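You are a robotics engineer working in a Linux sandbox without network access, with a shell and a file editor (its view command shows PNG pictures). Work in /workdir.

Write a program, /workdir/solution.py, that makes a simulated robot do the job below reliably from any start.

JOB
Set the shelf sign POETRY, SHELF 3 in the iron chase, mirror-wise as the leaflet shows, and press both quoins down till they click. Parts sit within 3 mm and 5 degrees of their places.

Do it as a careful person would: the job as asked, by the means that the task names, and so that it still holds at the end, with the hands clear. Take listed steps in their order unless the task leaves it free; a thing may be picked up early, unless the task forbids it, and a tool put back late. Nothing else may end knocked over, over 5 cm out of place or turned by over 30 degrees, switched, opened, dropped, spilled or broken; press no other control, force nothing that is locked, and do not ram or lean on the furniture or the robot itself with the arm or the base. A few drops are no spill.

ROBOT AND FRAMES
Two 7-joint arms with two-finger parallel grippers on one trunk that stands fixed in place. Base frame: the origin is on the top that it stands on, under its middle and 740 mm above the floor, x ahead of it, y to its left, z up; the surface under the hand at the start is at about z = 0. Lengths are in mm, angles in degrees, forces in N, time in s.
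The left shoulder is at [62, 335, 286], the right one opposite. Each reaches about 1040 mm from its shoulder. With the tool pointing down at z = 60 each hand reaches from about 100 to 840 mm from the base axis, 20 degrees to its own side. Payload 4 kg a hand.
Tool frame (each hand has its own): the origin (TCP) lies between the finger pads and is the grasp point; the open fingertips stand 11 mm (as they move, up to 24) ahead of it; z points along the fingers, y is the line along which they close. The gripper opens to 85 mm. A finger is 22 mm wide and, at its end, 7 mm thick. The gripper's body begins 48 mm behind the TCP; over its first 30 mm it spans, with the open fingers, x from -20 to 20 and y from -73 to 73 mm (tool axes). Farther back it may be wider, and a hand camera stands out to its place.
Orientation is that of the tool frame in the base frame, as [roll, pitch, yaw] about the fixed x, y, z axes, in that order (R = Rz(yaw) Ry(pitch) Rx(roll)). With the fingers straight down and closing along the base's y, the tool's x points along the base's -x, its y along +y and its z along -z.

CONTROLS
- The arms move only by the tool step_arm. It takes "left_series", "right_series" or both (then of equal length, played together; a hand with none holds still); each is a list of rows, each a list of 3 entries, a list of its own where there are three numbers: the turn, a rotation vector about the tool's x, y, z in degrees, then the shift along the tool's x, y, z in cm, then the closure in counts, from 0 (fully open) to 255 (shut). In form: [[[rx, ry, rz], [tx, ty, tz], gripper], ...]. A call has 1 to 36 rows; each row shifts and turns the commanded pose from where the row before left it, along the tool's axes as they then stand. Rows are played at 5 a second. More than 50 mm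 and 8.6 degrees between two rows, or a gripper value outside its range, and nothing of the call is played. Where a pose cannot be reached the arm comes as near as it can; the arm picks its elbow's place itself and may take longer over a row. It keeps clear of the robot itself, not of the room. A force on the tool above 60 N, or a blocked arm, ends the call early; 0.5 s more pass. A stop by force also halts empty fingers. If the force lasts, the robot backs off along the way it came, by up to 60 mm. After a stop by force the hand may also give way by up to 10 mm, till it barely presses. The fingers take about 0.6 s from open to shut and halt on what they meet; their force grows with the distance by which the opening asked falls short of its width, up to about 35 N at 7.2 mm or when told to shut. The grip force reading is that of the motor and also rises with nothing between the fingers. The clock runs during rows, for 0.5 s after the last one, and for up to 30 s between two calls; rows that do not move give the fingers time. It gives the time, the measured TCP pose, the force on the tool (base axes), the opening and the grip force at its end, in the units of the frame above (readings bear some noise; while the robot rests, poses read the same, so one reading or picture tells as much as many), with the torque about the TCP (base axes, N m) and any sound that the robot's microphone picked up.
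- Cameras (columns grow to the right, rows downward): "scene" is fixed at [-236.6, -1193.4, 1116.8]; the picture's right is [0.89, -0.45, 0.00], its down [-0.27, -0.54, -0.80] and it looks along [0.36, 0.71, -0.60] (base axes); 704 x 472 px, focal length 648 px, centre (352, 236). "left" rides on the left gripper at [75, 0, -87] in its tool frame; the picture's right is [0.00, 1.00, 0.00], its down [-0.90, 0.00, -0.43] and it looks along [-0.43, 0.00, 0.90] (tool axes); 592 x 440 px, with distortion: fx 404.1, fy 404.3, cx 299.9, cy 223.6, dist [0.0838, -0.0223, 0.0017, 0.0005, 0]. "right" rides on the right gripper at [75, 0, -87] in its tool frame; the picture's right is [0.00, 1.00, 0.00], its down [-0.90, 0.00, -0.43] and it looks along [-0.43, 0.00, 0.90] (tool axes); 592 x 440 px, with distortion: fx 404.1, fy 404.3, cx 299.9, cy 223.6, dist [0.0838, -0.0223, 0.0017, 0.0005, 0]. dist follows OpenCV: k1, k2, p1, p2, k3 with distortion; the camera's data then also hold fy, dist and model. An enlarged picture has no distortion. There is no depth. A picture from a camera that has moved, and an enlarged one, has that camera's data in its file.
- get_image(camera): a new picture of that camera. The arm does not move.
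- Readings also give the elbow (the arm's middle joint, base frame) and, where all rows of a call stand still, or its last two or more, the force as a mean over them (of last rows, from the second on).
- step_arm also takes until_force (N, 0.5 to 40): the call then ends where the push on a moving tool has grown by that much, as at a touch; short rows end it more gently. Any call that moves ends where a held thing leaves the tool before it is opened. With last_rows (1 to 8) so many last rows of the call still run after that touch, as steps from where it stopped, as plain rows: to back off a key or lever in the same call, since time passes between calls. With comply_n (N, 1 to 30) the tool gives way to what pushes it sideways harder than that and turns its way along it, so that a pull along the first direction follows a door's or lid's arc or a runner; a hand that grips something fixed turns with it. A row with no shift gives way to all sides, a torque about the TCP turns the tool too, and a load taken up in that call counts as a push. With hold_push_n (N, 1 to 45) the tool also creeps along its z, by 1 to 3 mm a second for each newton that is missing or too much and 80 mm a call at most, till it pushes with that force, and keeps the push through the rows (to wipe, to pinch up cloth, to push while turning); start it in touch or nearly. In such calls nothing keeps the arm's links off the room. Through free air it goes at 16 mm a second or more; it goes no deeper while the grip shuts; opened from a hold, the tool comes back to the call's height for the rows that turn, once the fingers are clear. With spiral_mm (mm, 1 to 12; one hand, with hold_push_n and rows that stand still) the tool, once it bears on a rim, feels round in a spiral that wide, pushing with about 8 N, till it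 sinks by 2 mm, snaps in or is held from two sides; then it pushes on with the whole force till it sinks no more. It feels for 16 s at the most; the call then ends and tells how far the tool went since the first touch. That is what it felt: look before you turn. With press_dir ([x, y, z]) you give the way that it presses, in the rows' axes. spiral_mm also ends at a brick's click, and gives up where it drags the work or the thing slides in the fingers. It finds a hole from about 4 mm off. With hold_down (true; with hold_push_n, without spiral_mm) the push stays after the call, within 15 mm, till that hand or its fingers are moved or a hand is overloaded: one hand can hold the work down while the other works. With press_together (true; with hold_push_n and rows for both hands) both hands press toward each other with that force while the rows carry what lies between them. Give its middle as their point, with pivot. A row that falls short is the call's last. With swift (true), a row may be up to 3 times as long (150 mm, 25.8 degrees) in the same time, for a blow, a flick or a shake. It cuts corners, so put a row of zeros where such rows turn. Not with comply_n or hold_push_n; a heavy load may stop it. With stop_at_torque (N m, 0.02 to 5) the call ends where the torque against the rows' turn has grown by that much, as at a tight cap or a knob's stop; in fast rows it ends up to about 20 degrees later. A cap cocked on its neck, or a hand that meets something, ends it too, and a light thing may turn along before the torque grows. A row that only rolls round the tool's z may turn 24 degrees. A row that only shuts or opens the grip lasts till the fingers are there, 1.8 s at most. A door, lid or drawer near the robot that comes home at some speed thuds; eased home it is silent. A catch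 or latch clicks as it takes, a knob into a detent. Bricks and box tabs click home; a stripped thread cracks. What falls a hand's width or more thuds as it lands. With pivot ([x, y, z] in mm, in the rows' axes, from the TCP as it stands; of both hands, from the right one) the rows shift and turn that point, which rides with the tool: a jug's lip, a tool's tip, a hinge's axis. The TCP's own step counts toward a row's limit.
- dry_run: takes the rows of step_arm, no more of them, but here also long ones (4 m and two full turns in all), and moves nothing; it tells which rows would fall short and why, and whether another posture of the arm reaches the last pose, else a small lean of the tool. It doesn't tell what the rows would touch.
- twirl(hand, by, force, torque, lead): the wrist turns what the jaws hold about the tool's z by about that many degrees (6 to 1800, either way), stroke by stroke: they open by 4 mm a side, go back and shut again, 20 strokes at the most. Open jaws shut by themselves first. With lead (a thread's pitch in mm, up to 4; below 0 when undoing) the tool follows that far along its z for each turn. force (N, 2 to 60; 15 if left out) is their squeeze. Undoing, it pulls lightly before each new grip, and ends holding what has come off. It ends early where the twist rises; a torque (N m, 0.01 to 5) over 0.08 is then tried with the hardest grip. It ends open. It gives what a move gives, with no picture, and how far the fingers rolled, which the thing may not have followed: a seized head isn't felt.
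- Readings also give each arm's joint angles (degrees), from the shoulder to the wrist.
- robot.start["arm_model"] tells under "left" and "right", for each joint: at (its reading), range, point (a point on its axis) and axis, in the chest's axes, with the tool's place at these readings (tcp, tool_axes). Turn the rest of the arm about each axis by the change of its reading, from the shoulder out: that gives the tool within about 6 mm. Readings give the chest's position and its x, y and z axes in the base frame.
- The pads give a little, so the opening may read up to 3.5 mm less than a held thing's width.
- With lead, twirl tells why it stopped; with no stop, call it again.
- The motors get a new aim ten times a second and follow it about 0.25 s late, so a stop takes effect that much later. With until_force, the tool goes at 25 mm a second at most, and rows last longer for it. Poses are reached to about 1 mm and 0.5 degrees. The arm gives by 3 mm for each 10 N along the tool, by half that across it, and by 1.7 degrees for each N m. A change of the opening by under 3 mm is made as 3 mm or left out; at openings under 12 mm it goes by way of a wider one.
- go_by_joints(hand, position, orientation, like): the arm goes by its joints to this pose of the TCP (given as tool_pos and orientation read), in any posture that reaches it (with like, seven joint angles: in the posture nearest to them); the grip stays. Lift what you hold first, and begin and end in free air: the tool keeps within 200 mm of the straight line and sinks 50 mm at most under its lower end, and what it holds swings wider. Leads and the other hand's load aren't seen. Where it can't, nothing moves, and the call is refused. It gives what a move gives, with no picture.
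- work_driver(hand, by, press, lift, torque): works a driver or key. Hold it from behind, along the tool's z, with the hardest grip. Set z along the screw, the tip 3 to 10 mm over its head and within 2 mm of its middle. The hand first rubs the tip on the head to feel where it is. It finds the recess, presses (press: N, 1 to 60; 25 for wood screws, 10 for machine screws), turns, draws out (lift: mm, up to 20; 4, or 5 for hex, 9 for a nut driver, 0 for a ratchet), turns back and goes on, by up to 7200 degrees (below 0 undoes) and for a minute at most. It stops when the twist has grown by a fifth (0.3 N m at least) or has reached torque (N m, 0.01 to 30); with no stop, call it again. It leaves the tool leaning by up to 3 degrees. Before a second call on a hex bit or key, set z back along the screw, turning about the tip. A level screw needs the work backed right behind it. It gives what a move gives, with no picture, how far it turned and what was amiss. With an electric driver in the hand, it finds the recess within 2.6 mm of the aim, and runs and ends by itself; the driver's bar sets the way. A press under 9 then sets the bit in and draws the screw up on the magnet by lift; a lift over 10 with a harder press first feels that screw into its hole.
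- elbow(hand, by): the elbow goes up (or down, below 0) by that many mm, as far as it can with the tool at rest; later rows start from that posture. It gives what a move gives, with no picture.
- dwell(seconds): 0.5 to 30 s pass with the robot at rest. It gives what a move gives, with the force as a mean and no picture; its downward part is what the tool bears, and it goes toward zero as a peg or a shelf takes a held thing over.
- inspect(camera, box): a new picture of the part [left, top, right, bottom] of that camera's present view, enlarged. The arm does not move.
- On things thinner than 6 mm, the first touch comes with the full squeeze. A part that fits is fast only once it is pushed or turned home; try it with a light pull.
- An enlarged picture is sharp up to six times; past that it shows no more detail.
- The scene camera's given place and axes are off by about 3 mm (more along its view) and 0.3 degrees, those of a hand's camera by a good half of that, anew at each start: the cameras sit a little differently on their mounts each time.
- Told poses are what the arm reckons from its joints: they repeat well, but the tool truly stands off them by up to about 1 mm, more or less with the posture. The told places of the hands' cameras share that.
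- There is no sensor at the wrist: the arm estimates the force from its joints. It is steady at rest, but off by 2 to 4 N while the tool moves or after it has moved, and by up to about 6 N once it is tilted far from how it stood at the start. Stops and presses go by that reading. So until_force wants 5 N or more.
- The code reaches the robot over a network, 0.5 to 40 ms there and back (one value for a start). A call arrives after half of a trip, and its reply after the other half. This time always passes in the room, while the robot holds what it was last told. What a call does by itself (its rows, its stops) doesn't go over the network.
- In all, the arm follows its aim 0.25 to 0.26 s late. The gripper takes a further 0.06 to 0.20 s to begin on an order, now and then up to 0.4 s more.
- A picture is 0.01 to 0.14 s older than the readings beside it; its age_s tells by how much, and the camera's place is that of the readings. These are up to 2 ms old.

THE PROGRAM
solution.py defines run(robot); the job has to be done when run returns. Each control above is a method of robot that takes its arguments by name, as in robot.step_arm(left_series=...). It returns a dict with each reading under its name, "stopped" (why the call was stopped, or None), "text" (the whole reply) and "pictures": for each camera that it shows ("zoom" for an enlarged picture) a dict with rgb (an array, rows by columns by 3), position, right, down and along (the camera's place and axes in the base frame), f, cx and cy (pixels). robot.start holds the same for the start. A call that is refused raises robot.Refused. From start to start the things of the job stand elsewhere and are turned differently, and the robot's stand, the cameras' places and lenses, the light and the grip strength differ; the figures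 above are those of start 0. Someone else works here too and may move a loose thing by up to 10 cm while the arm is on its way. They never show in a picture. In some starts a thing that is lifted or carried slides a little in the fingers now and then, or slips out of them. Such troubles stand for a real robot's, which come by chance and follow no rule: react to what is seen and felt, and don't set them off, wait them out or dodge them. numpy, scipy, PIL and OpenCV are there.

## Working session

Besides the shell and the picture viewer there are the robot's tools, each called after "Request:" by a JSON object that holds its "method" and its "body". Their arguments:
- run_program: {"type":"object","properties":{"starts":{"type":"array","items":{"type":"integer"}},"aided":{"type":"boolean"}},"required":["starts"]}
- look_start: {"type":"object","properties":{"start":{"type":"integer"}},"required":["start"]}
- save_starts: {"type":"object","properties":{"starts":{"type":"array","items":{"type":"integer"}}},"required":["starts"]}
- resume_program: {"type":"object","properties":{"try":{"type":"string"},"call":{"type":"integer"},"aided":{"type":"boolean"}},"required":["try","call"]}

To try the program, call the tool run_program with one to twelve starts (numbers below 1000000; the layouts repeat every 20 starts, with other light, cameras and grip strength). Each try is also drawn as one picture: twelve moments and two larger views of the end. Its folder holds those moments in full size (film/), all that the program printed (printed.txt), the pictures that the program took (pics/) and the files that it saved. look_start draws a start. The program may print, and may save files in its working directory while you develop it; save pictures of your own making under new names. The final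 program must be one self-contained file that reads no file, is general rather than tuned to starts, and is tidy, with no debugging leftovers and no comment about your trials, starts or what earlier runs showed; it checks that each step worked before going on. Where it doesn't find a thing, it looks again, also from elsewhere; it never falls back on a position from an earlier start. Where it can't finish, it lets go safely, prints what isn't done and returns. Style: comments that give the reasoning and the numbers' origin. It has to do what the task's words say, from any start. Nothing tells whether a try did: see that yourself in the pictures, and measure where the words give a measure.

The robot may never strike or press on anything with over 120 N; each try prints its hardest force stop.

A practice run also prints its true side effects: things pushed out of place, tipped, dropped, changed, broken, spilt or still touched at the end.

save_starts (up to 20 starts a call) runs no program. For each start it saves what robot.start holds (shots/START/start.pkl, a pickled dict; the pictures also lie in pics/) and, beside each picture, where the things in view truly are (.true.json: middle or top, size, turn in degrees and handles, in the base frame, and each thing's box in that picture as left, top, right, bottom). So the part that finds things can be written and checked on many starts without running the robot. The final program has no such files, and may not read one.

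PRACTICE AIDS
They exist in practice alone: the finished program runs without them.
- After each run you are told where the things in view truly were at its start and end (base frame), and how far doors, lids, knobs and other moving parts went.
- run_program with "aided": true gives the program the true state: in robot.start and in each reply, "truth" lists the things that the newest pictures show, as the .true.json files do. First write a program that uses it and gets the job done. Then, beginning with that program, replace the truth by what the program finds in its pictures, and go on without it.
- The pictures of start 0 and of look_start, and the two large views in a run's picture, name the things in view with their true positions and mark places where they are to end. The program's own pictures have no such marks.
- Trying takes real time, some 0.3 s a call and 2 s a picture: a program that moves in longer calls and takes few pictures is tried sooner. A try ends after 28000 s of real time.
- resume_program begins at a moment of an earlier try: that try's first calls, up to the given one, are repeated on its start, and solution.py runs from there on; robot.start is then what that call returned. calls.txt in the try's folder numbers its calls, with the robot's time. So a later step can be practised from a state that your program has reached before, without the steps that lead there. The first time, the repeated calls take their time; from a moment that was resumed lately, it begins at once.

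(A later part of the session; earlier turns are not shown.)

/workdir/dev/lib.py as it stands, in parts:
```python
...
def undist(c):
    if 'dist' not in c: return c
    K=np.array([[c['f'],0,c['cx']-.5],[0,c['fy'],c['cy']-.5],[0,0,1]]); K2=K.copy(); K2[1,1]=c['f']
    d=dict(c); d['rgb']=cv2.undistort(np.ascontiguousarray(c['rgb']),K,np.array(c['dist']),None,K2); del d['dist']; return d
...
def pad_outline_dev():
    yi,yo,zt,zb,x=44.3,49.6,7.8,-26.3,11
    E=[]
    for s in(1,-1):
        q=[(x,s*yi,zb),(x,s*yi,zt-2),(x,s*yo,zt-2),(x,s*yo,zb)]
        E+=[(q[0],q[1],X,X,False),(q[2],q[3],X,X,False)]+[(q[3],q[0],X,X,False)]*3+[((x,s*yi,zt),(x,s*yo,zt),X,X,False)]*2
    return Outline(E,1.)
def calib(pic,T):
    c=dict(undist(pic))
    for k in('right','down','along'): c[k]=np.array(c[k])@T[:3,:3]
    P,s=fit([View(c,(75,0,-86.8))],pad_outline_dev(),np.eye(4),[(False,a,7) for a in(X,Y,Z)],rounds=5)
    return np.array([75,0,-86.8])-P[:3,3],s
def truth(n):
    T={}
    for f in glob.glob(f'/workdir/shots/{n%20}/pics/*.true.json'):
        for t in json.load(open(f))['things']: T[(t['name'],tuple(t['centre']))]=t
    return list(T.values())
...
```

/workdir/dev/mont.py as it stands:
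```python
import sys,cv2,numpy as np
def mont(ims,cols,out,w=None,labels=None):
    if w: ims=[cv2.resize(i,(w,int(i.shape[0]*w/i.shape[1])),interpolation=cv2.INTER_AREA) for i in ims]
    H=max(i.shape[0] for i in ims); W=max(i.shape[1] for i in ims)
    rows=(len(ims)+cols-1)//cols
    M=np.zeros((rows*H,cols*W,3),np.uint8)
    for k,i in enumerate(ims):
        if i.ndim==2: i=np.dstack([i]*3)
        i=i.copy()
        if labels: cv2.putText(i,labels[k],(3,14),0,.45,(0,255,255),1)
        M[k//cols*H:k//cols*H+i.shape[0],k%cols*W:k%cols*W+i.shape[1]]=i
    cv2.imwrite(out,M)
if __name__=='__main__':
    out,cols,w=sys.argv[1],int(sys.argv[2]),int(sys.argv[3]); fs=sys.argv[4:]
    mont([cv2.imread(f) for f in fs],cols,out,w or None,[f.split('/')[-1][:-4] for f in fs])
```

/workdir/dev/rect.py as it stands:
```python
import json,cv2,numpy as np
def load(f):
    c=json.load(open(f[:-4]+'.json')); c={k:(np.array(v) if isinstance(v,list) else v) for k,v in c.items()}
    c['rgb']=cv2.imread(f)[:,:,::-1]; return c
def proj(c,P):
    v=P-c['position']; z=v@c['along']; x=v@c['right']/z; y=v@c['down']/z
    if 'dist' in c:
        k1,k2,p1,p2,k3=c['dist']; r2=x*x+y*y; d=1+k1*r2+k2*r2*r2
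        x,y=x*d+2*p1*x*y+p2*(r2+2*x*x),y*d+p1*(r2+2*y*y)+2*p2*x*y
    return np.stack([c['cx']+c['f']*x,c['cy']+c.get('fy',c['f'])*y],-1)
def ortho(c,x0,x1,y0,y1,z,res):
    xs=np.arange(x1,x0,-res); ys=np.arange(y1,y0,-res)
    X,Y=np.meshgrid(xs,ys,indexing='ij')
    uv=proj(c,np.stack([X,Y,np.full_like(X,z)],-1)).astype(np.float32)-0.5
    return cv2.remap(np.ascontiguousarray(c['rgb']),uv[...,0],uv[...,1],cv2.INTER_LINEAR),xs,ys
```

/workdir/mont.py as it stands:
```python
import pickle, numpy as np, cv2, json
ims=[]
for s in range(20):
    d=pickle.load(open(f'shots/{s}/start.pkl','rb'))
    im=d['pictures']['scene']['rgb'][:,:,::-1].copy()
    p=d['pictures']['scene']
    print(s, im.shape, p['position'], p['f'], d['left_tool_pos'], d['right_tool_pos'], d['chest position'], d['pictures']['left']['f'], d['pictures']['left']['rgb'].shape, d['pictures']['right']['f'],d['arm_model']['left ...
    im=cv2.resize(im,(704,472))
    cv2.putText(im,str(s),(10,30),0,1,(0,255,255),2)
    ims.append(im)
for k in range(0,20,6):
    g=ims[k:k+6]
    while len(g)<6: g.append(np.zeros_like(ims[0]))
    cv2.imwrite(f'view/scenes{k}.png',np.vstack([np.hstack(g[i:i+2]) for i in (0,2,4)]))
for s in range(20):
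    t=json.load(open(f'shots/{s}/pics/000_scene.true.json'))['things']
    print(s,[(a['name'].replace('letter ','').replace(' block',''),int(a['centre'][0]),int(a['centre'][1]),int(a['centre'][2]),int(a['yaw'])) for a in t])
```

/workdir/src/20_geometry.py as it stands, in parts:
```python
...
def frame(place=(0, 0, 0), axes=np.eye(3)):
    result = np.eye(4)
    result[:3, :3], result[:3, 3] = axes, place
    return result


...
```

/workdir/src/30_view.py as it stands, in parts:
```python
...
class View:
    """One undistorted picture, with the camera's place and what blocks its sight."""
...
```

```bash
cd /workdir; cat dev/lib.py dev/t_survey.py dev/base0.py; nproc; free -g
```

```text
import glob,pickle,json,sys,time
for f in sorted(glob.glob('/workdir/src/*.py')): exec(compile(open(f).read(),f,'exec'))
np.set_printoptions(suppress=True,precision=2,linewidth=200)
from mont import mont
def undist(c):
    if 'dist' not in c: return c
    K=np.array([[c['f'],0,c['cx']-.5],[0,c['fy'],c['cy']-.5],[0,0,1]]); K2=K.copy(); K2[1,1]=c['f']
    d=dict(c); d['rgb']=cv2.undistort(np.ascontiguousarray(c['rgb']),K,np.array(c['dist']),None,K2); del d['dist']; return d
def tool(r,h): return frame(r[h+'_tool_pos'],Rotation.from_euler('xyz',r[h+'_orientation'],degrees=True).as_matrix())
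def draw(rgb,view,outline,pose,k=1,blockers=(),im=None,col=(0,255,0)):
    if im is None: im=cv2.resize(np.ascontiguousarray(rgb[:,:,::-1]),None,fx=k,fy=k,interpolation=cv2.INTER_CUBIC)
    p,n,i=outline.shown(view,pose,blockers)
    for u in view.project(p): cv2.circle(im,tuple(np.rint(((u+.5)*k-.5)*16).astype(int)),10,col,-1,cv2.LINE_AA,4)
    return im
def pad_outline_dev():
    yi,yo,zt,zb,x=44.3,49.6,7.8,-26.3,11
    E=[]
    for s in(1,-1):
        q=[(x,s*yi,zb),(x,s*yi,zt-2),(x,s*yo,zt-2),(x,s*yo,zb)]
        E+=[(q[0],q[1],X,X,False),(q[2],q[3],X,X,False)]+[(q[3],q[0],X,X,False)]*3+[((x,s*yi,zt),(x,s*yo,zt),X,X,False)]*2
    return Outline(E,1.)
def calib(pic,T):
    c=dict(undist(pic))
    for k in('right','down','along'): c[k]=np.array(c[k])@T[:3,:3]
    P,s=fit([View(c,(75,0,-86.8))],pad_outline_dev(),np.eye(4),[(False,a,7) for a in(X,Y,Z)],rounds=5)
    return np.array([75,0,-86.8])-P[:3,3],s
def truth(n):
    T={}
    for f in glob.glob(f'/workdir/shots/{n%20}/pics/*.true.json'):
        for t in json.load(open(f))['things']: T[(t['name'],tuple(t['centre']))]=t
    return list(T.values())
def kname(n):
    if n.startswith('letter'): return n.split()[1].upper()
    return {'narrow quad':'quad','word space block':'word space','figure three block':'3'}.get(n,n)
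NEED=sorted(list('POETRYSHELF3AN')+['quad','quad','word space','long reglet','long reglet','short reglet','red quoin','blue quoin'])
def compare(sc,s,quiet=False):
    import collections
    got=collections.Counter(p.kind.name for p in sc.loose); need=collections.Counter(NEED); msg=[]; E=[]
    for t in truth(s):
        n=kname(t['name'])
        if n=='iron chase':
            msg.append('chase %s %.1f'%((sc.chase[:2,3]-t['centre'][:2]).round(1),wrapped(heading(sc.chase[:3,0])-t['yaw'])) if sc.chase is not None else 'NO CHASE'); continue
        c=[p for p in sc.loose if p.kind.name==n and np.linalg.norm(p.place[:2]-t['centre'][:2])<12]
        if not c: msg.append(f'MISS {n} {t["centre"]}'); continue
        p=c[0]; e=p.place-t['centre']; a=min(angle_between(p.pose,frame(axes=spin(Z,t['yaw'])@q)) for q in p.kind.alike); E.append((np.linalg.norm(e[:2]),min(a,abs(180-a),abs(90-a))))
        if np.linalg.norm(e)>3 or a>5: msg.append(f'{n} {e.round(1)} {a:.0f}')
    print(s,'missing',dict(need-got),'extra',[(p.kind.name,p.place[:2].round().tolist()) for p in sc.loose if p.kind.name in (got-need)],'trays',len(sc.trays),'leaf',None if sc.leaflet is None else (sc.leaflet[:2,3].round(),round(heading(sc.leaflet[:3,0]),1)),'err',np.mean(E,0),np.max(E,0),msg)
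import sys; sys.path.insert(0,'/workdir/dev')
from lib import *
def charts(s):
    d=pickle.load(open(f'/workdir/runs/010_start{s}/data.pkl','rb')); C=[]; tab={}
    for x in d:
        if x[0] in('left','right'):
            c=undist(x[1]); al,dn=c['along'],c['down']; R=np.array([-.43*al-.903*dn,c['right'],.903*al-.43*dn]).T; T=frame(c['position']-R@[75,0,-86.8],R)
            m,_=calib(c,T); v=View(c,carry(T,m),moved(T,[box_between((-20,s*42,-60),(12,s*90,12)) for s in(1,-1)])); v.rgb=c['rgb']
            tab.setdefault(x[0],table_colour(v)); C.append(Chart(v,tab[x[0]],v.eye,380,1.25))
    return C
if __name__=='__main__':
  for s in map(int,sys.argv[1:]):
    t=time.time(); C=charts(s); sc=Scene(); t1=time.time(); sc.update(C); compare(sc,s); print('   time',round(t1-t,1),round(time.time()-t1,1))
import numpy as np, cv2, time, os
from scipy.spatial.transform import Rotation as Rot
np.set_printoptions(suppress=True,linewidth=200)
def rpy(o): return Rot.from_euler('xyz',o,degrees=True).as_matrix()
def down(yaw,tilt=0):
    # yaw: direction of tool x (camera side) in the base frame
    return Rot.from_euler('z',yaw,degrees=True).as_matrix()@np.diag([1.,-1,-1])@Rot.from_euler('y',tilt,degrees=True).as_matrix()
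class H:
    def __init__(s,robot):
        s.r=robot; s.last=dict(robot.start); s.g={'left':0,'right':0}
        s.cmd={h:s.pose(h) for h in s.g}
    def pose(s,h): return np.array(s.last[h+'_tool_pos'],float), rpy(s.last[h+'_orientation'])
    def rows(s,h,wps,step=40,rstep=8):
        p,R=s.cmd[h]; out=[]
        for (q,Q) in wps:
            q=np.array(q,float)
            rv=Rot.from_matrix(R.T@Q).as_rotvec()
            n=int(max(1,np.ceil(np.linalg.norm(q-p)/step),np.ceil(np.degrees(np.linalg.norm(rv))/rstep)))
            d=(q-p)/n
            for i in range(n):
                out.append([list(np.degrees(rv/n)),list(R.T@d/10),int(s.g[h])])
                R=R@Rot.from_rotvec(rv/n).as_matrix()
            p=q
        return out
    def call(s,name,**kw):
        t=time.time(); r=getattr(s.r,name)(**kw); s.last.update(r)
        return r
    def go(s,h,q,Q=None,step=40,still=0,**kw):
        if Q is None: Q=s.cmd[h][1]
        rows=s.rows(h,[(q,Q)],step)+[[[0,0,0],[0,0,0],int(s.g[h])]]*still
        for i in range(0,len(rows),36):
            r=s.call('step_arm',**{h+'_series':rows[i:i+36]},**kw)
            if r['stopped']: break
        p,R=s.pose(h)
        s.cmd[h]=(np.array(q,float),Q) if not r["stopped"] and not kw.get("hold_push_n") and (kw.get("keep",1) and np.linalg.norm(p-q)<8) else (p,R)
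        extra={k:v for k,v in r.items() if not k.startswith(('left','right','chest','text','time','pict','stopped','truth'))}
        print('go',h,np.round(q,1),'err',np.round(p-q,1),np.round(Rot.from_matrix(R@Q.T).as_rotvec(degrees=True),2),'F',r[h+'_contact_force'],'op',r[h+'_opening'],r[h+'_grasp_force'],'j',np.round(r[h+'_joint angles']),r['stopped'],'t',r['time_s'],extra or '')
        return r
    def by(s,h,d,**kw): return s.go(h,s.cmd[h][0]+np.array(d,float),**kw)
    def grip(s,h,g,n=1):
        s.g[h]=g
        r=s.call('step_arm',**{h+'_series':[[[0,0,0],[0,0,0],int(g)]]*n})
        print('grip',h,g,'op',r[h+'_opening'],r[h+'_grasp_force'],r[h+'_tool_pos'],'F',r[h+'_contact_force'],'t',r['time_s'],r['stopped'])
        return r
    def zoom(s,h,box):
        W,Hh=(704,472) if h=='scene' else (592,440)
        box=[float(np.clip(b,0,m)) for b,m in zip(box,(W,Hh,W,Hh))]
        try: return s.r.inspect(camera=h,box=box)['pictures']['zoom']
        except s.r.Refused as e: print('refused',e)
    def pic(s,hand):
        s.cam=s.r.get_image(camera=hand)['pictures'][hand]; return s.cam
    def at(s,hand,P,mm):
        c=s.cam
        v=np.array(P)-c['position']; z=v@c['along']
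        u=c['cx']+c['f']*(v@c['right'])/z; w=c['cy']+c['f']*(v@c['down'])/z
        k=c['f']*mm/z/2
        return s.zoom(hand,(u-k,w-k*.75,u+k,w+k*.75))
    def look(s,hand,q,Q):
        s.go(hand,q,Q); s.pic(hand)
def cnt(mm): return int(np.clip(round(np.interp(mm,[0,8.4,18,35,52.2,68.4,85],[255,230,200,150,100,50,0])),0,255))
2
               total        used        free      shared  buff/cache   available
Mem:               3           0           3           0           0           3
Swap:              0           0           0
```

View /workdir/start0/pics/000_scene.png

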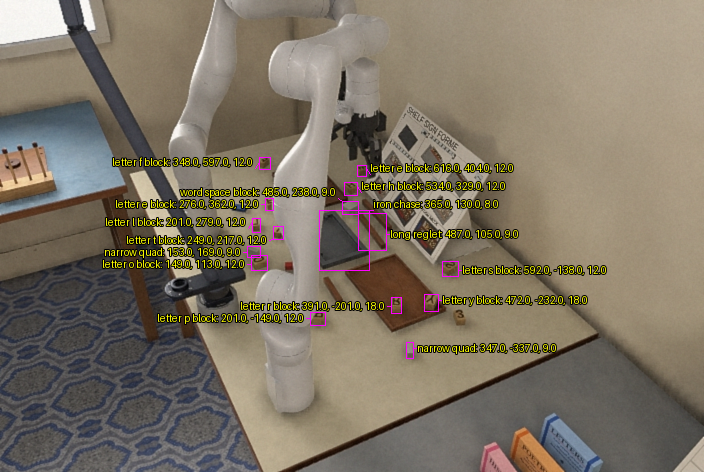

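```bash
cd /workdir; cat dev/mosaic.py dev/mont.py; ls view; ls shots/0 shots/0/pics; python3 -c "
import sys; sys.path.insert(0,'dev')
from lib import *
for s in range(20):
    T=truth(s)
    ch=[t for t in T if t['name']=='iron chase']
    P=np.array([t['centre'] for t in T])
    print(s,len(T),[(c['centre'][:2],c['yaw']) for c in ch],'x',P[:,0].min(),P[:,0].max(),'y',P[:,1].min(),P[:,1].max())
print(json.load(open('shots/0/pics/000_scene.true.json')))
" | cut -c1-2500
```

```text
import pickle,cv2,sys,numpy as np
sys.path.insert(0,'dev')
from rect import *
from mont import mont
def mosaic(pics,res=1.5,z=10):
    xs=np.arange(760,-40,-res); ys=np.arange(720,-720,-res)
    X,Y=np.meshgrid(xs,ys,indexing='ij'); P=np.stack([X,Y,np.full_like(X,z)],-1)
    best=np.full(X.shape,1e9); out=np.zeros(X.shape+(3,),np.uint8)
    for c in pics:
        uv=proj(c,P).astype(np.float32)-.5
        v=P-c['position']; r=np.hypot(v@c['right'],v@c['down'])/(v@c['along'])
        ok=(r<1)&(uv[...,0]>0)&(uv[...,0]<591)&(uv[...,1]>0)&(uv[...,1]<439)&~((uv[...,1]>285)&(abs(uv[...,0]-300)>130))
        im=cv2.remap(c['rgb'],uv[...,0],uv[...,1],cv2.INTER_LINEAR)
        m=ok&(r<best); out[m]=im[m]; best[m]=r[m]
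    return out
if __name__=='__main__':
    ims=[]
    for f in sys.argv[2:]:
        d=pickle.load(open(f+'/data.pkl','rb'))
        ims.append(mosaic([x[1] for x in d if x[0] in('left','right')])[:,:,::-1])
    mont(ims,2,sys.argv[1],labels=sys.argv[2:])
import sys,cv2,numpy as np
def mont(ims,cols,out,w=None,labels=None):
    if w: ims=[cv2.resize(i,(w,int(i.shape[0]*w/i.shape[1])),interpolation=cv2.INTER_AREA) for i in ims]
    H=max(i.shape[0] for i in ims); W=max(i.shape[1] for i in ims)
    rows=(len(ims)+cols-1)//cols
    M=np.zeros((rows*H,cols*W,3),np.uint8)
    for k,i in enumerate(ims):
        if i.ndim==2: i=np.dstack([i]*3)
        i=i.copy()
        if labels: cv2.putText(i,labels[k],(3,14),0,.45,(0,255,255),1)
        M[k//cols*H:k//cols*H+i.shape[0],k%cols*W:k%cols*W+i.shape[1]]=i
    cv2.imwrite(out,M)
if __name__=='__main__':
    out,cols,w=sys.argv[1],int(sys.argv[2]),int(sys.argv[3]); fs=sys.argv[4:]
    mont([cv2.imread(f) for f in fs],cols,out,w or None,[f.split('/')[-1][:-4] for f in fs])
A.png
B.png
a.png
b.png
leaf.png
scenes0.png
scenes12.png
scenes18.png
scenes6.png
shots/0:
pics
start.pkl

shots/0/pics:
000_left.json
000_left.png
000_left.true.json
000_right.json
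000_right.png
000_right.true.json
000_scene.json
000_scene.png
000_scene.true.json
0 16 [([365.0, 130.0], -90.0)] x 149.0 616.0 y -337.0 597.0
1 16 [([382.0, -33.0], -85.0)] x 165.0 543.0 y -411.0 462.0
2 16 [([375.0, 86.0], -95.0)] x 144.0 640.0 y -283.0 536.0
3 16 [([365.0, 30.0], -90.0)] x 171.0 544.0 y -426.0 365.0
4 16 [([366.0, -13.0], -90.0)] x 152.0 618.0 y -342.0 434.0
5 16 [([340.0, -82.0], -100.0)] x 70.0 623.0 y -470.0 380.0
6 16 [([296.0, 18.0], -88.0)] x 44.0 514.0 y -427.0 457.0
7 16 [([326.0, 81.0], -91.0)] x 54.0 572.0 y -381.0 540.0
8 16 [([379.0, -48.0], -88.0)] x 175.0 634.0 y -471.0 384.0
9 16 [([377.0, 7.0], -85.0)] x 102.0 537.0 y -412.0 472.0
10 16 [([326.0, -73.0], 85.0)] x 125.0 533.0 y -507.0 309.0
11 16 [([373.0, -46.0], -88.0)] x 153.0 640.0 y -476.0 392.0
12 16 [([365.0, -20.0], -90.0)] x 162.0 532.0 y -440.0 398.0
13 16 [([368.0, 41.0], -89.0)] x 199.0 641.0 y -390.0 341.0
14 16 [([330.0, 78.0], -91.0)] x 83.0 548.0 y -298.0 395.0
15 16 [([366.0, -74.0], -86.0)] x 151.0 569.0 y -512.0 177.0
16 16 [([365.0, 80.0], -90.0)] x 159.0 578.0 y -350.0 555.0
17 16 [([315.0, -20.0], -90.0)] x 152.0 470.0 y -501.0 352.0
18 16 [([317.0, -30.0], -93.0)] x 51.0 596.0 y -484.0 409.0
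19 16 [([359.0, 36.0], -87.0)] x 141.0 583.0 y -467.0 368.0
{'time_s': 0.0, 'things': [{'name': 'iron chase', 'centre': [365.0, 130.0, 8.0], 'size': [217.0, 139.0, 15.0], 'yaw': -90.0, 'tilt': 0, 'foot_top_z': [0.0, 15.0], 'box': [319, 210, 369, 270]}, {'name': 'narrow quad', 'centre': [153.0, 169.0, 9.0], 'size': [12.0, 34.0, 17.0], 'yaw': 36.0, 'tilt': 0, 'foot_top_z': [0.0, 17.0], 'box': [247, 246, 260, 257]}, {'name': 'letter p block', 'centre': [201.0, -149.0, 12.0], 'size': [22.0, 34.0, 23.0], 'yaw': -122.0, 'tilt': 0, 'foot_top_z': [0.0, 23.0], 'box': [310, 312, 325, 325]}, {'name': 'letter o block', 'centre': [149.0, 113.0, 12.0], 'size': [25.0, 34.0, 23.0], 'yaw': 93.0, 'tilt': 0, 'foot_top_z': [0.0, 23.0], 'box': [251, 255, 267, 270]}, {'name': 'letter e block', 'centre': [616.0, 404.0, 12.0], 'size': [20.0, 34.0, 23.0], 'yaw': 86.0, 'tilt': 0, 'foot_top_z': [0.0, 23.0], 'box': [357, 165, 366, 176]}, {'name': 'letter t block', 'centre': [249.0, 217.0, 12.0], 'size': [22.0, 34.0, 23.0], 'yaw': -47.0, 'tilt': 0, 'foot_top_z': [0.0, 23.0], 'box': [273, 226, 283, 239]}, {'name': 'letter r block', 'centre': [391.0, -201.0, 18.0], 'size': [23.0, 34.0, 23.0], 'yaw': 149.0, 'tilt': 0, 'foot_top_z': [6.0, 29.0], 'box': [391, 297, 401, 313]}, {'name': 'letter y block', 'centre': [472.0, -232.0, 18.0], 'size': [24.0, 34.0, 23.0], 'yaw': 132.0, 'tilt': 0, 'foot_top_z': [6.0, 29.0], 'box': [424, 294, 438, 311]}, {'name': 'narrow quad', 'centre': [347.0, -337.0, 9.0], 'size': [12.0, 34.0, 17.0], 'yaw': 157.0, 'tilt': 0, 'foot_top_z': [0.0, 17.0], 'box': [406, 342, 413, 358]}, {'name': 'long reglet', 'centre': [487.0, 105.0, 9.0], 'size': [159.0, 14.0, 17.0], 'yaw': -94.0, 'tilt': 0, 'foot_top_z': [0.0, 17.0], 'box': [358, 213, 386, 250]}, {'name': 'letter s block', 'centre':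 [592.0, -138.0, 12.0], 'size': [22.0, 34.0, 23.0], 'yaw': -76.0, 'tilt': 0, 'foot_top_z': [0.0, 23.0], 'box': [442, 261, 458, 276]}, {'name': 'letter h block', 'centre': [534.0, 329.0, 12.0], 'size': [26.0, 34.0, 23.0], 'yaw': -173.0, 'tilt': 0, 'foot_top_z': [0.0, 23.0], 'box': [344, 182, 357, 195]}, {'name': 'letter e block', 'centre': [276.0, 362.0, 12.0], 'size': [20.0, 34.0, 23.0], 'yaw': 168.0, 'tilt': 0, 'foot_top_z': [0.0, 23.0], 'box': [265, 198, 273, 210]}, {'name': 'letter l block', 'centre': [201.0, 279.0, 12.0], 'size': [18.0, 34.0, 23.0], 'yaw': -17.0, 'tilt': 0, 'foot_top_z': [0.0, 23.0], 'box': [252, 218, 260, 232]}, {'name': 'letter f block', 'centre': [348.0, 597.0, 12.0], 'size': [19.0, 34.0, 23.0], 'yaw': -57.0, 'tilt': 0, 'foot
```

```bash
cd /workdir; python3 dev/mosaic.py view/a.png runs/010_start100 runs/010_start101 runs/010_start106 runs/010_start110; python3 dev/t_survey.py 101 102 | cut -c1-900
```

```text
101 missing {'3': 1, 'E': 1, 'quad': 1} extra [('F', [252.0, 413.0]), ('F', [252.0, -303.0]), ('S', [426.0, -467.0]), ('S', [234.0, -321.0])] trays 1 leaf (array([560., -38.]), np.float64(0.7)) err [1.84 0.71] [2.84 2.23] ['chase [-0.5  2.2] 0.4', 'MISS E [215.0, 162.0, 12.0]', 'Y [ 1.3  0.3 -6.5] 1', 'MISS quad [539.0, -342.0, 9.0]', 'word space [-2.6 -1.2 -0.5] 89']
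   time 1.0 6.6
102 missing {'long reglet': 1, 'quad': 1} extra [('short reglet', [534.0, 108.0]), ('L', [381.0, 423.0]), ('short reglet', [354.0, -410.0]), ('L', [444.0, -547.0]), ('L', [466.0, -537.0])] trays 2 leaf (array([563.,  90.]), np.float64(0.9)) err [3.82 1.14] [10.53  2.47] ['chase [-0.8  0.2] -0.2', 'MISS quad [640.0, 379.0, 9.0]', 'P [ 1.7  6.9 -0.5] 1', 'O [-3.2 10.  -0.5] 2', 'T [ 1.3  8.  -0.5] 1', 'R [ 2.5  3.8 -0.5] 1', 'quad [ 2.9  5.5 -0.5] 0', 'S [-4.8  5.3 -0.5] 1']
   time 1.0 6.8
```

View /workdir/view/a.png

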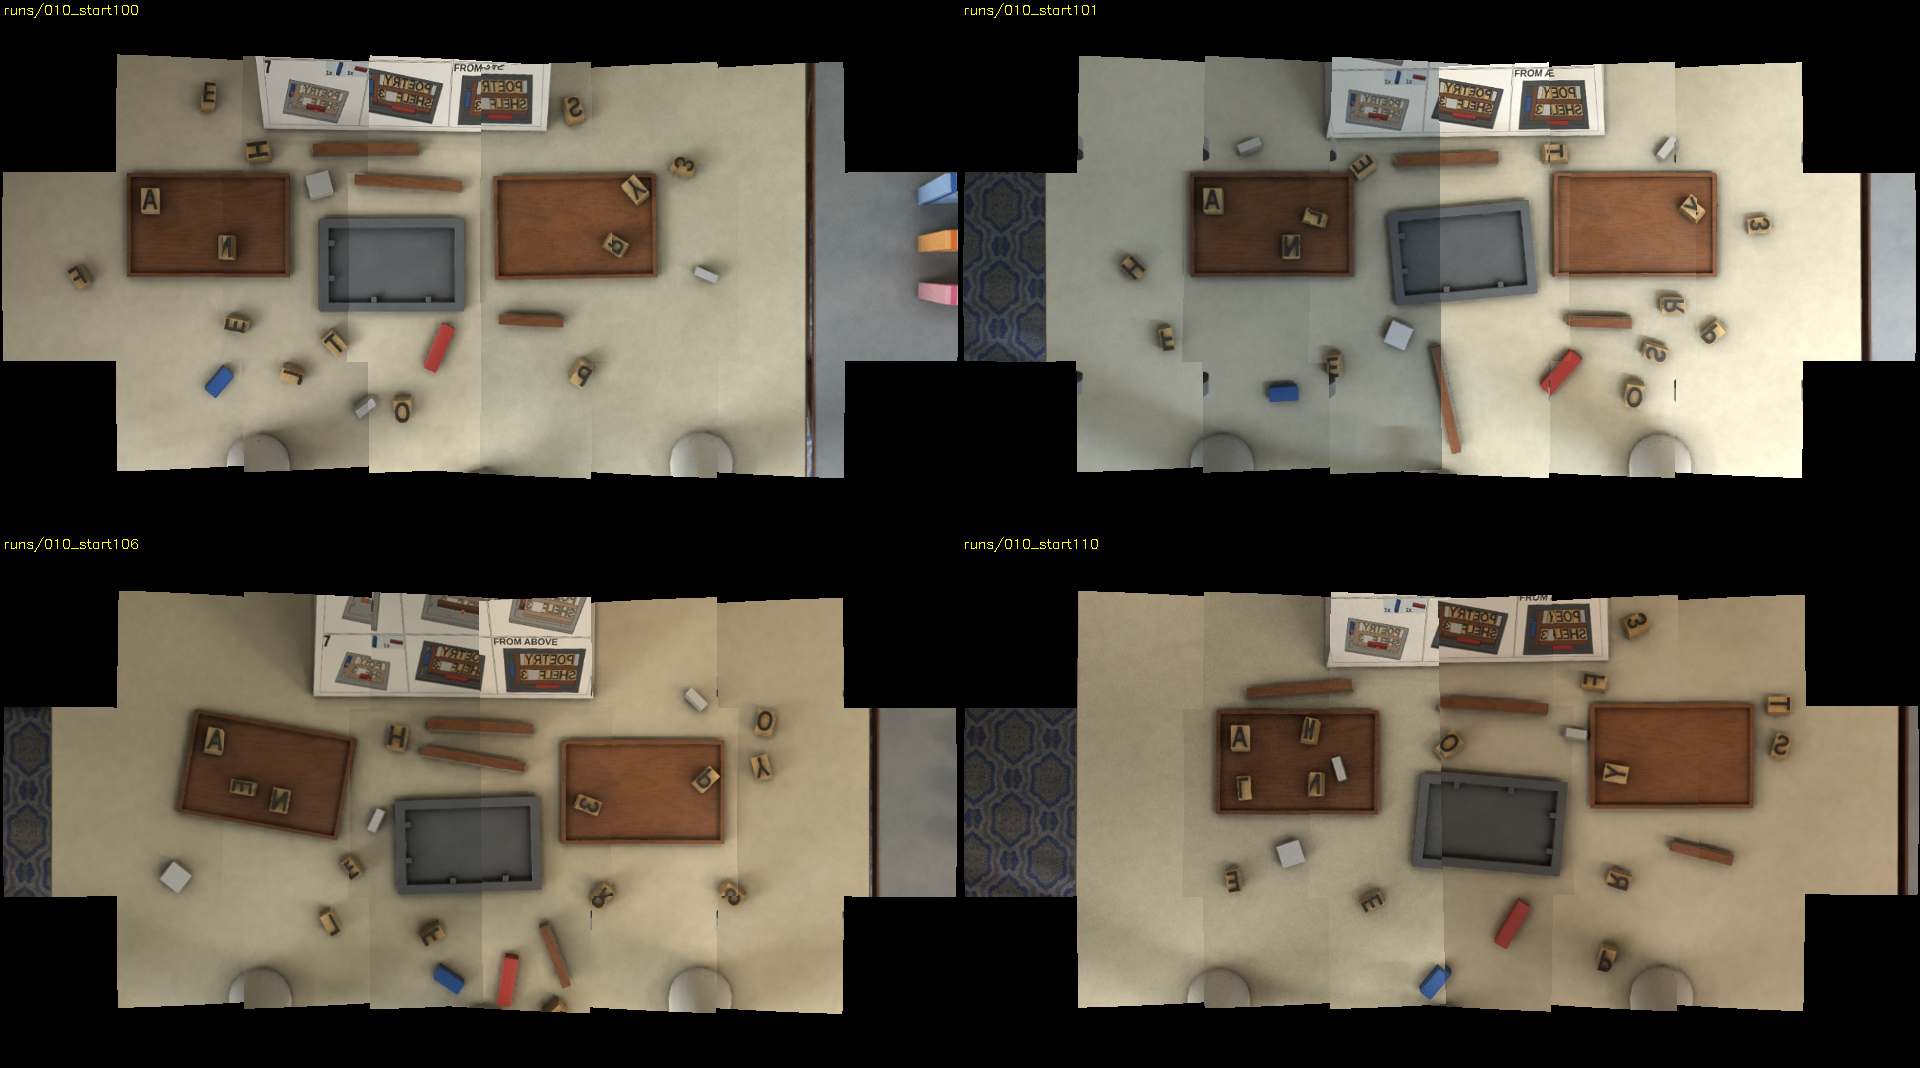

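```bash
cd /workdir; cat > dev/t1.py <<'E'
import sys; sys.path.insert(0,'/workdir/dev')
from lib import *
for s in range(0,20,3):
    d=pickle.load(open(f'shots/{s}/start.pkl','rb'))
    if s==0:
        print([k for k in d]); 
        for j in d['arm_model']['left']['joints'] if 'joints' in d['arm_model']['left'] else d['arm_model']['left']: print(j)
    print(s,d['chest position'],d['left_tool_pos'],d['left_orientation'],d['left_joint angles'][6],d['right_tool_pos'],d['right_orientation'],d['right_joint angles'][6])
for s in range(100,112):
    d=pickle.load(open(f'/workdir/runs/010_start{s}/data.pkl','rb'))
    for h in('left','right'):
        out=[];V=[]
        for x in d:
            if x[0]==h:
                c=undist(x[1]); al,dn=c['along'],c['down']; R=np.array([-.43*al-.903*dn,c['right'],.903*al-.43*dn]).T; T=frame(c['position']-R@[75,0,-86.8],R)
                m,sc=calib(c,T); out.append(f'{(m-[75,0,-86.8]).round(1)} {sc:.2f}')
                c=dict(c)
                for k in('right','down','along'): c[k]=np.array(c[k])@T[:3,:3]
                V.append(View(c,(75,0,-86.8)))
        P,sc=fit(V,pad_outline_dev(),np.eye(4),[(False,X,5),(False,Y,5),(False,Z,7)],rounds=5)
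        print(s,h,out,'all',-P[:3,3].round(1),round(sc,2))
E
python3 dev/t1.py
```

```text
['stopped', 'text', 'time_s', 'left_tool_pos', 'left_orientation', 'left_contact_force', 'left_torque', 'left_opening', 'left_grasp_force', 'left_joint angles', 'left_elbow', 'right_tool_pos', 'right_orientation', 'right_contact_force', 'right_torque', 'right_opening', 'right_grasp_force', 'right_joint angles', 'right_elbow', 'chest position', 'chest axes', 'pictures', 'arm_model']
at
range
point
axis
slides
tcp
tool_axes
0 [-0.1, -0.0, 285.9] [512.7, 361.7, 255.7] [180.0, 0.1, -179.9] -160.0 [373.7, -44.4, 338.8] [180.0, 0.0, -180.0] 136.5
3 [-0.0, 0.0, 285.7] [497.6, 311.5, 235.8] [180.0, 0.0, -179.9] 146.0 [445.5, -114.6, 239.6] [-180.0, 0.0, 180.0] 138.7
6 [-0.3, 0.0, 285.8] [421.9, 182.2, 318.1] [-180.0, 0.0, -180.0] 150.0 [432.9, -155.6, 276.7] [-179.9, 0.1, -180.0] 141.4
9 [-0.2, -0.0, 286.0] [418.5, 189.3, 287.6] [179.9, 0.0, 179.8] 150.0 [487.8, -239.1, 259.0] [-180.0, 0.0, 180.0] 143.1
12 [0.1, -0.2, 285.7] [502.8, 205.9, 236.4] [180.0, 0.0, -180.0] 149.7 [461.4, -287.5, 312.3] [179.9, 0.0, -180.0] 138.4
15 [-0.1, -0.1, 285.8] [542.5, 26.3, 290.7] [-180.0, 0.0, -180.0] 141.2 [527.4, -443.5, 279.5] [-180.0, 0.1, -179.9] -143.5
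18 [0.2, -0.2, 285.9] [483.8, 247.5, 258.4] [-180.0, 0.2, 180.0] 139.1 [439.0, -136.4, 341.5] [-180.0, 0.0, 180.0] 141.1
100 left ['[ 2.3 -0.8 -1.5] 0.86', '[ 2.2 -0.8 -1.4] 0.86', '[ 2.3 -0.8 -1.4] 0.86'] all [ 2.3 -0.8 -1.4] 0.86
100 right ['[ 1.9 -1.1  0.2] 0.86', '[ 1.9 -1.1  0.2] 0.86', '[ 1.8 -1.1  0.2] 0.84'] all [ 1.9 -1.1  0.2] 0.85
101 left ['[-0.9  0.4 -2.7] 0.85', '[-1.   0.4 -2.7] 0.85', '[-0.9  0.4 -2.7] 0.85'] all [-1.   0.4 -2.7] 0.85
101 right ['[-0.7  1.6 -0.3] 0.86', '[-0.7  1.6 -0.2] 0.86', '[-0.6  1.6 -0.3] 0.87'] all [-0.6  1.6 -0.3] 0.87
102 left ['[ 1.2 -1.2 -0.4] 0.85', '[ 1.3 -1.2 -0.3] 0.85', '[ 1.3 -1.2 -0.3] 0.84'] all [ 1.3 -1.2 -0.3] 0.85
102 right ['[3.9 0.1 8.5] 0.71', '[3.9 0.2 8.6] 0.72', '[ 4.1  0.1 -3.2] 0.87'] all [ 4.1  0.1 -3.2] 0.87
103 left ['[ 0.1  0.7 -2.1] 0.84', '[ 0.1  0.7 -2.1] 0.85', '[ 0.1  0.7 -2.1] 0.84'] all [ 0.1  0.7 -2.1] 0.84
103 right ['[1.5 1.9 0.1] 0.85', '[1.5 1.9 0.1] 0.85', '[1.4 1.9 0.1] 0.85'] all [1.5 1.9 0.1] 0.85
104 left ['[ 1.5  0.7 -2.4] 0.83', '[ 1.5  0.7 -2.3] 0.83', '[ 1.5  0.7 -2.3] 0.83'] all [ 1.5  0.7 -2.3] 0.83
104 right ['[ 2.8 -0.5 -3.3] 0.85', '[ 2.7 -0.5 -3.2] 0.86', '[ 2.7 -0.5 -3.2] 0.86'] all [ 2.7 -0.4 -3.2] 0.85
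105 left ['[ 0.5  1.3 -1.1] 0.86', '[ 0.5  1.3 -1.1] 0.86', '[ 0.5  1.3 -1.1] 0.86'] all [ 0.5  1.3 -1.1] 0.86
105 right ['[ 0.7 -0.4  0. ] 0.84', '[ 0.7 -0.4  0. ] 0.85', '[ 0.7 -0.4  0. ] 0.85'] all [ 0.7 -0.4  0.1] 0.85
106 left ['[ 0.1 -1.3  0.8] 0.85', '[ 0.2 -1.3  0.8] 0.85', '[ 0.1 -1.3  0.8] 0.85'] all [ 0.1 -1.3  0.8] 0.85
106 right ['[ 0.7  0.6 -1.8] 0.86', '[ 0.8  0.6 -1.9] 0.86', '[ 0.7  0.6 -1.9] 0.86'] all [ 0.7  0.6 -1.9] 0.86
107 left ['[ 0.9  0.3 -2.3] 0.86', '[ 0.8  0.3 -2.2] 0.85', '[ 0.8  0.3 -2.2] 0.85'] all [ 0.9  0.3 -2.3] 0.85
107 right ['[-0.6 -1.3  0.5] 0.86', '[-0.6 -1.3  0.5] 0.86', '[-0.6 -1.2  0.5] 0.84'] all [-0.6 -1.2  0.5] 0.85
108 left ['[ 1.9 -0.1  2.2] 0.85', '[ 1.9 -0.1  2.2] 0.86', '[ 1.8 -0.2  2.2] 0.86'] all [ 1.8 -0.1  2.2] 0.86
108 right ['[ 0.2 -0.3  0.5] 0.85', '[ 0.2 -0.4  0.5] 0.86', '[ 0.2 -0.3  0.5] 0.86'] all [ 0.2 -0.4  0.5] 0.86
109 left ['[ 0.   0.9 -0.6] 0.86', '[ 0.1  0.9 -0.7] 0.86', '[ 0.1  0.9 -0.7] 0.85'] all [ 0.   0.9 -0.7] 0.86
109 right ['[-0.2  0.1 -1.5] 0.83', '[-0.2  0.1 -1.8] 0.84', '[-0.2  0.1 -1.8] 0.85'] all [-0.2  0.1 -1.7] 0.84
110 left ['[ 1.2 -0.6  0.1] 0.85', '[ 1.2 -0.6  0.1] 0.85', '[ 1.1 -0.6  0.1] 0.86'] all [ 1.2 -0.6  0.1] 0.85
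110 right ['[ 0.2 -0.9  2. ] 0.86', '[ 0.3 -0.9  1.9] 0.87', '[ 0.3 -0.9  1.9] 0.87'] all [ 0.3 -0.9  1.9] 0.87
111 left ['[-0.2 -0.2  0.7] 0.84', '[-0.3 -0.3  0.8] 0.84', '[-0.3 -0.3  0.8] 0.84'] all [-0.2 -0.3  0.8] 0.84
111 right ['[-0.3  0.1 -0.3] 0.84', '[-0.3  0.1 -0.3] 0.85', '[-0.3  0.1 -0.4] 0.85'] all [-0.3  0.1 -0.3] 0.85
```

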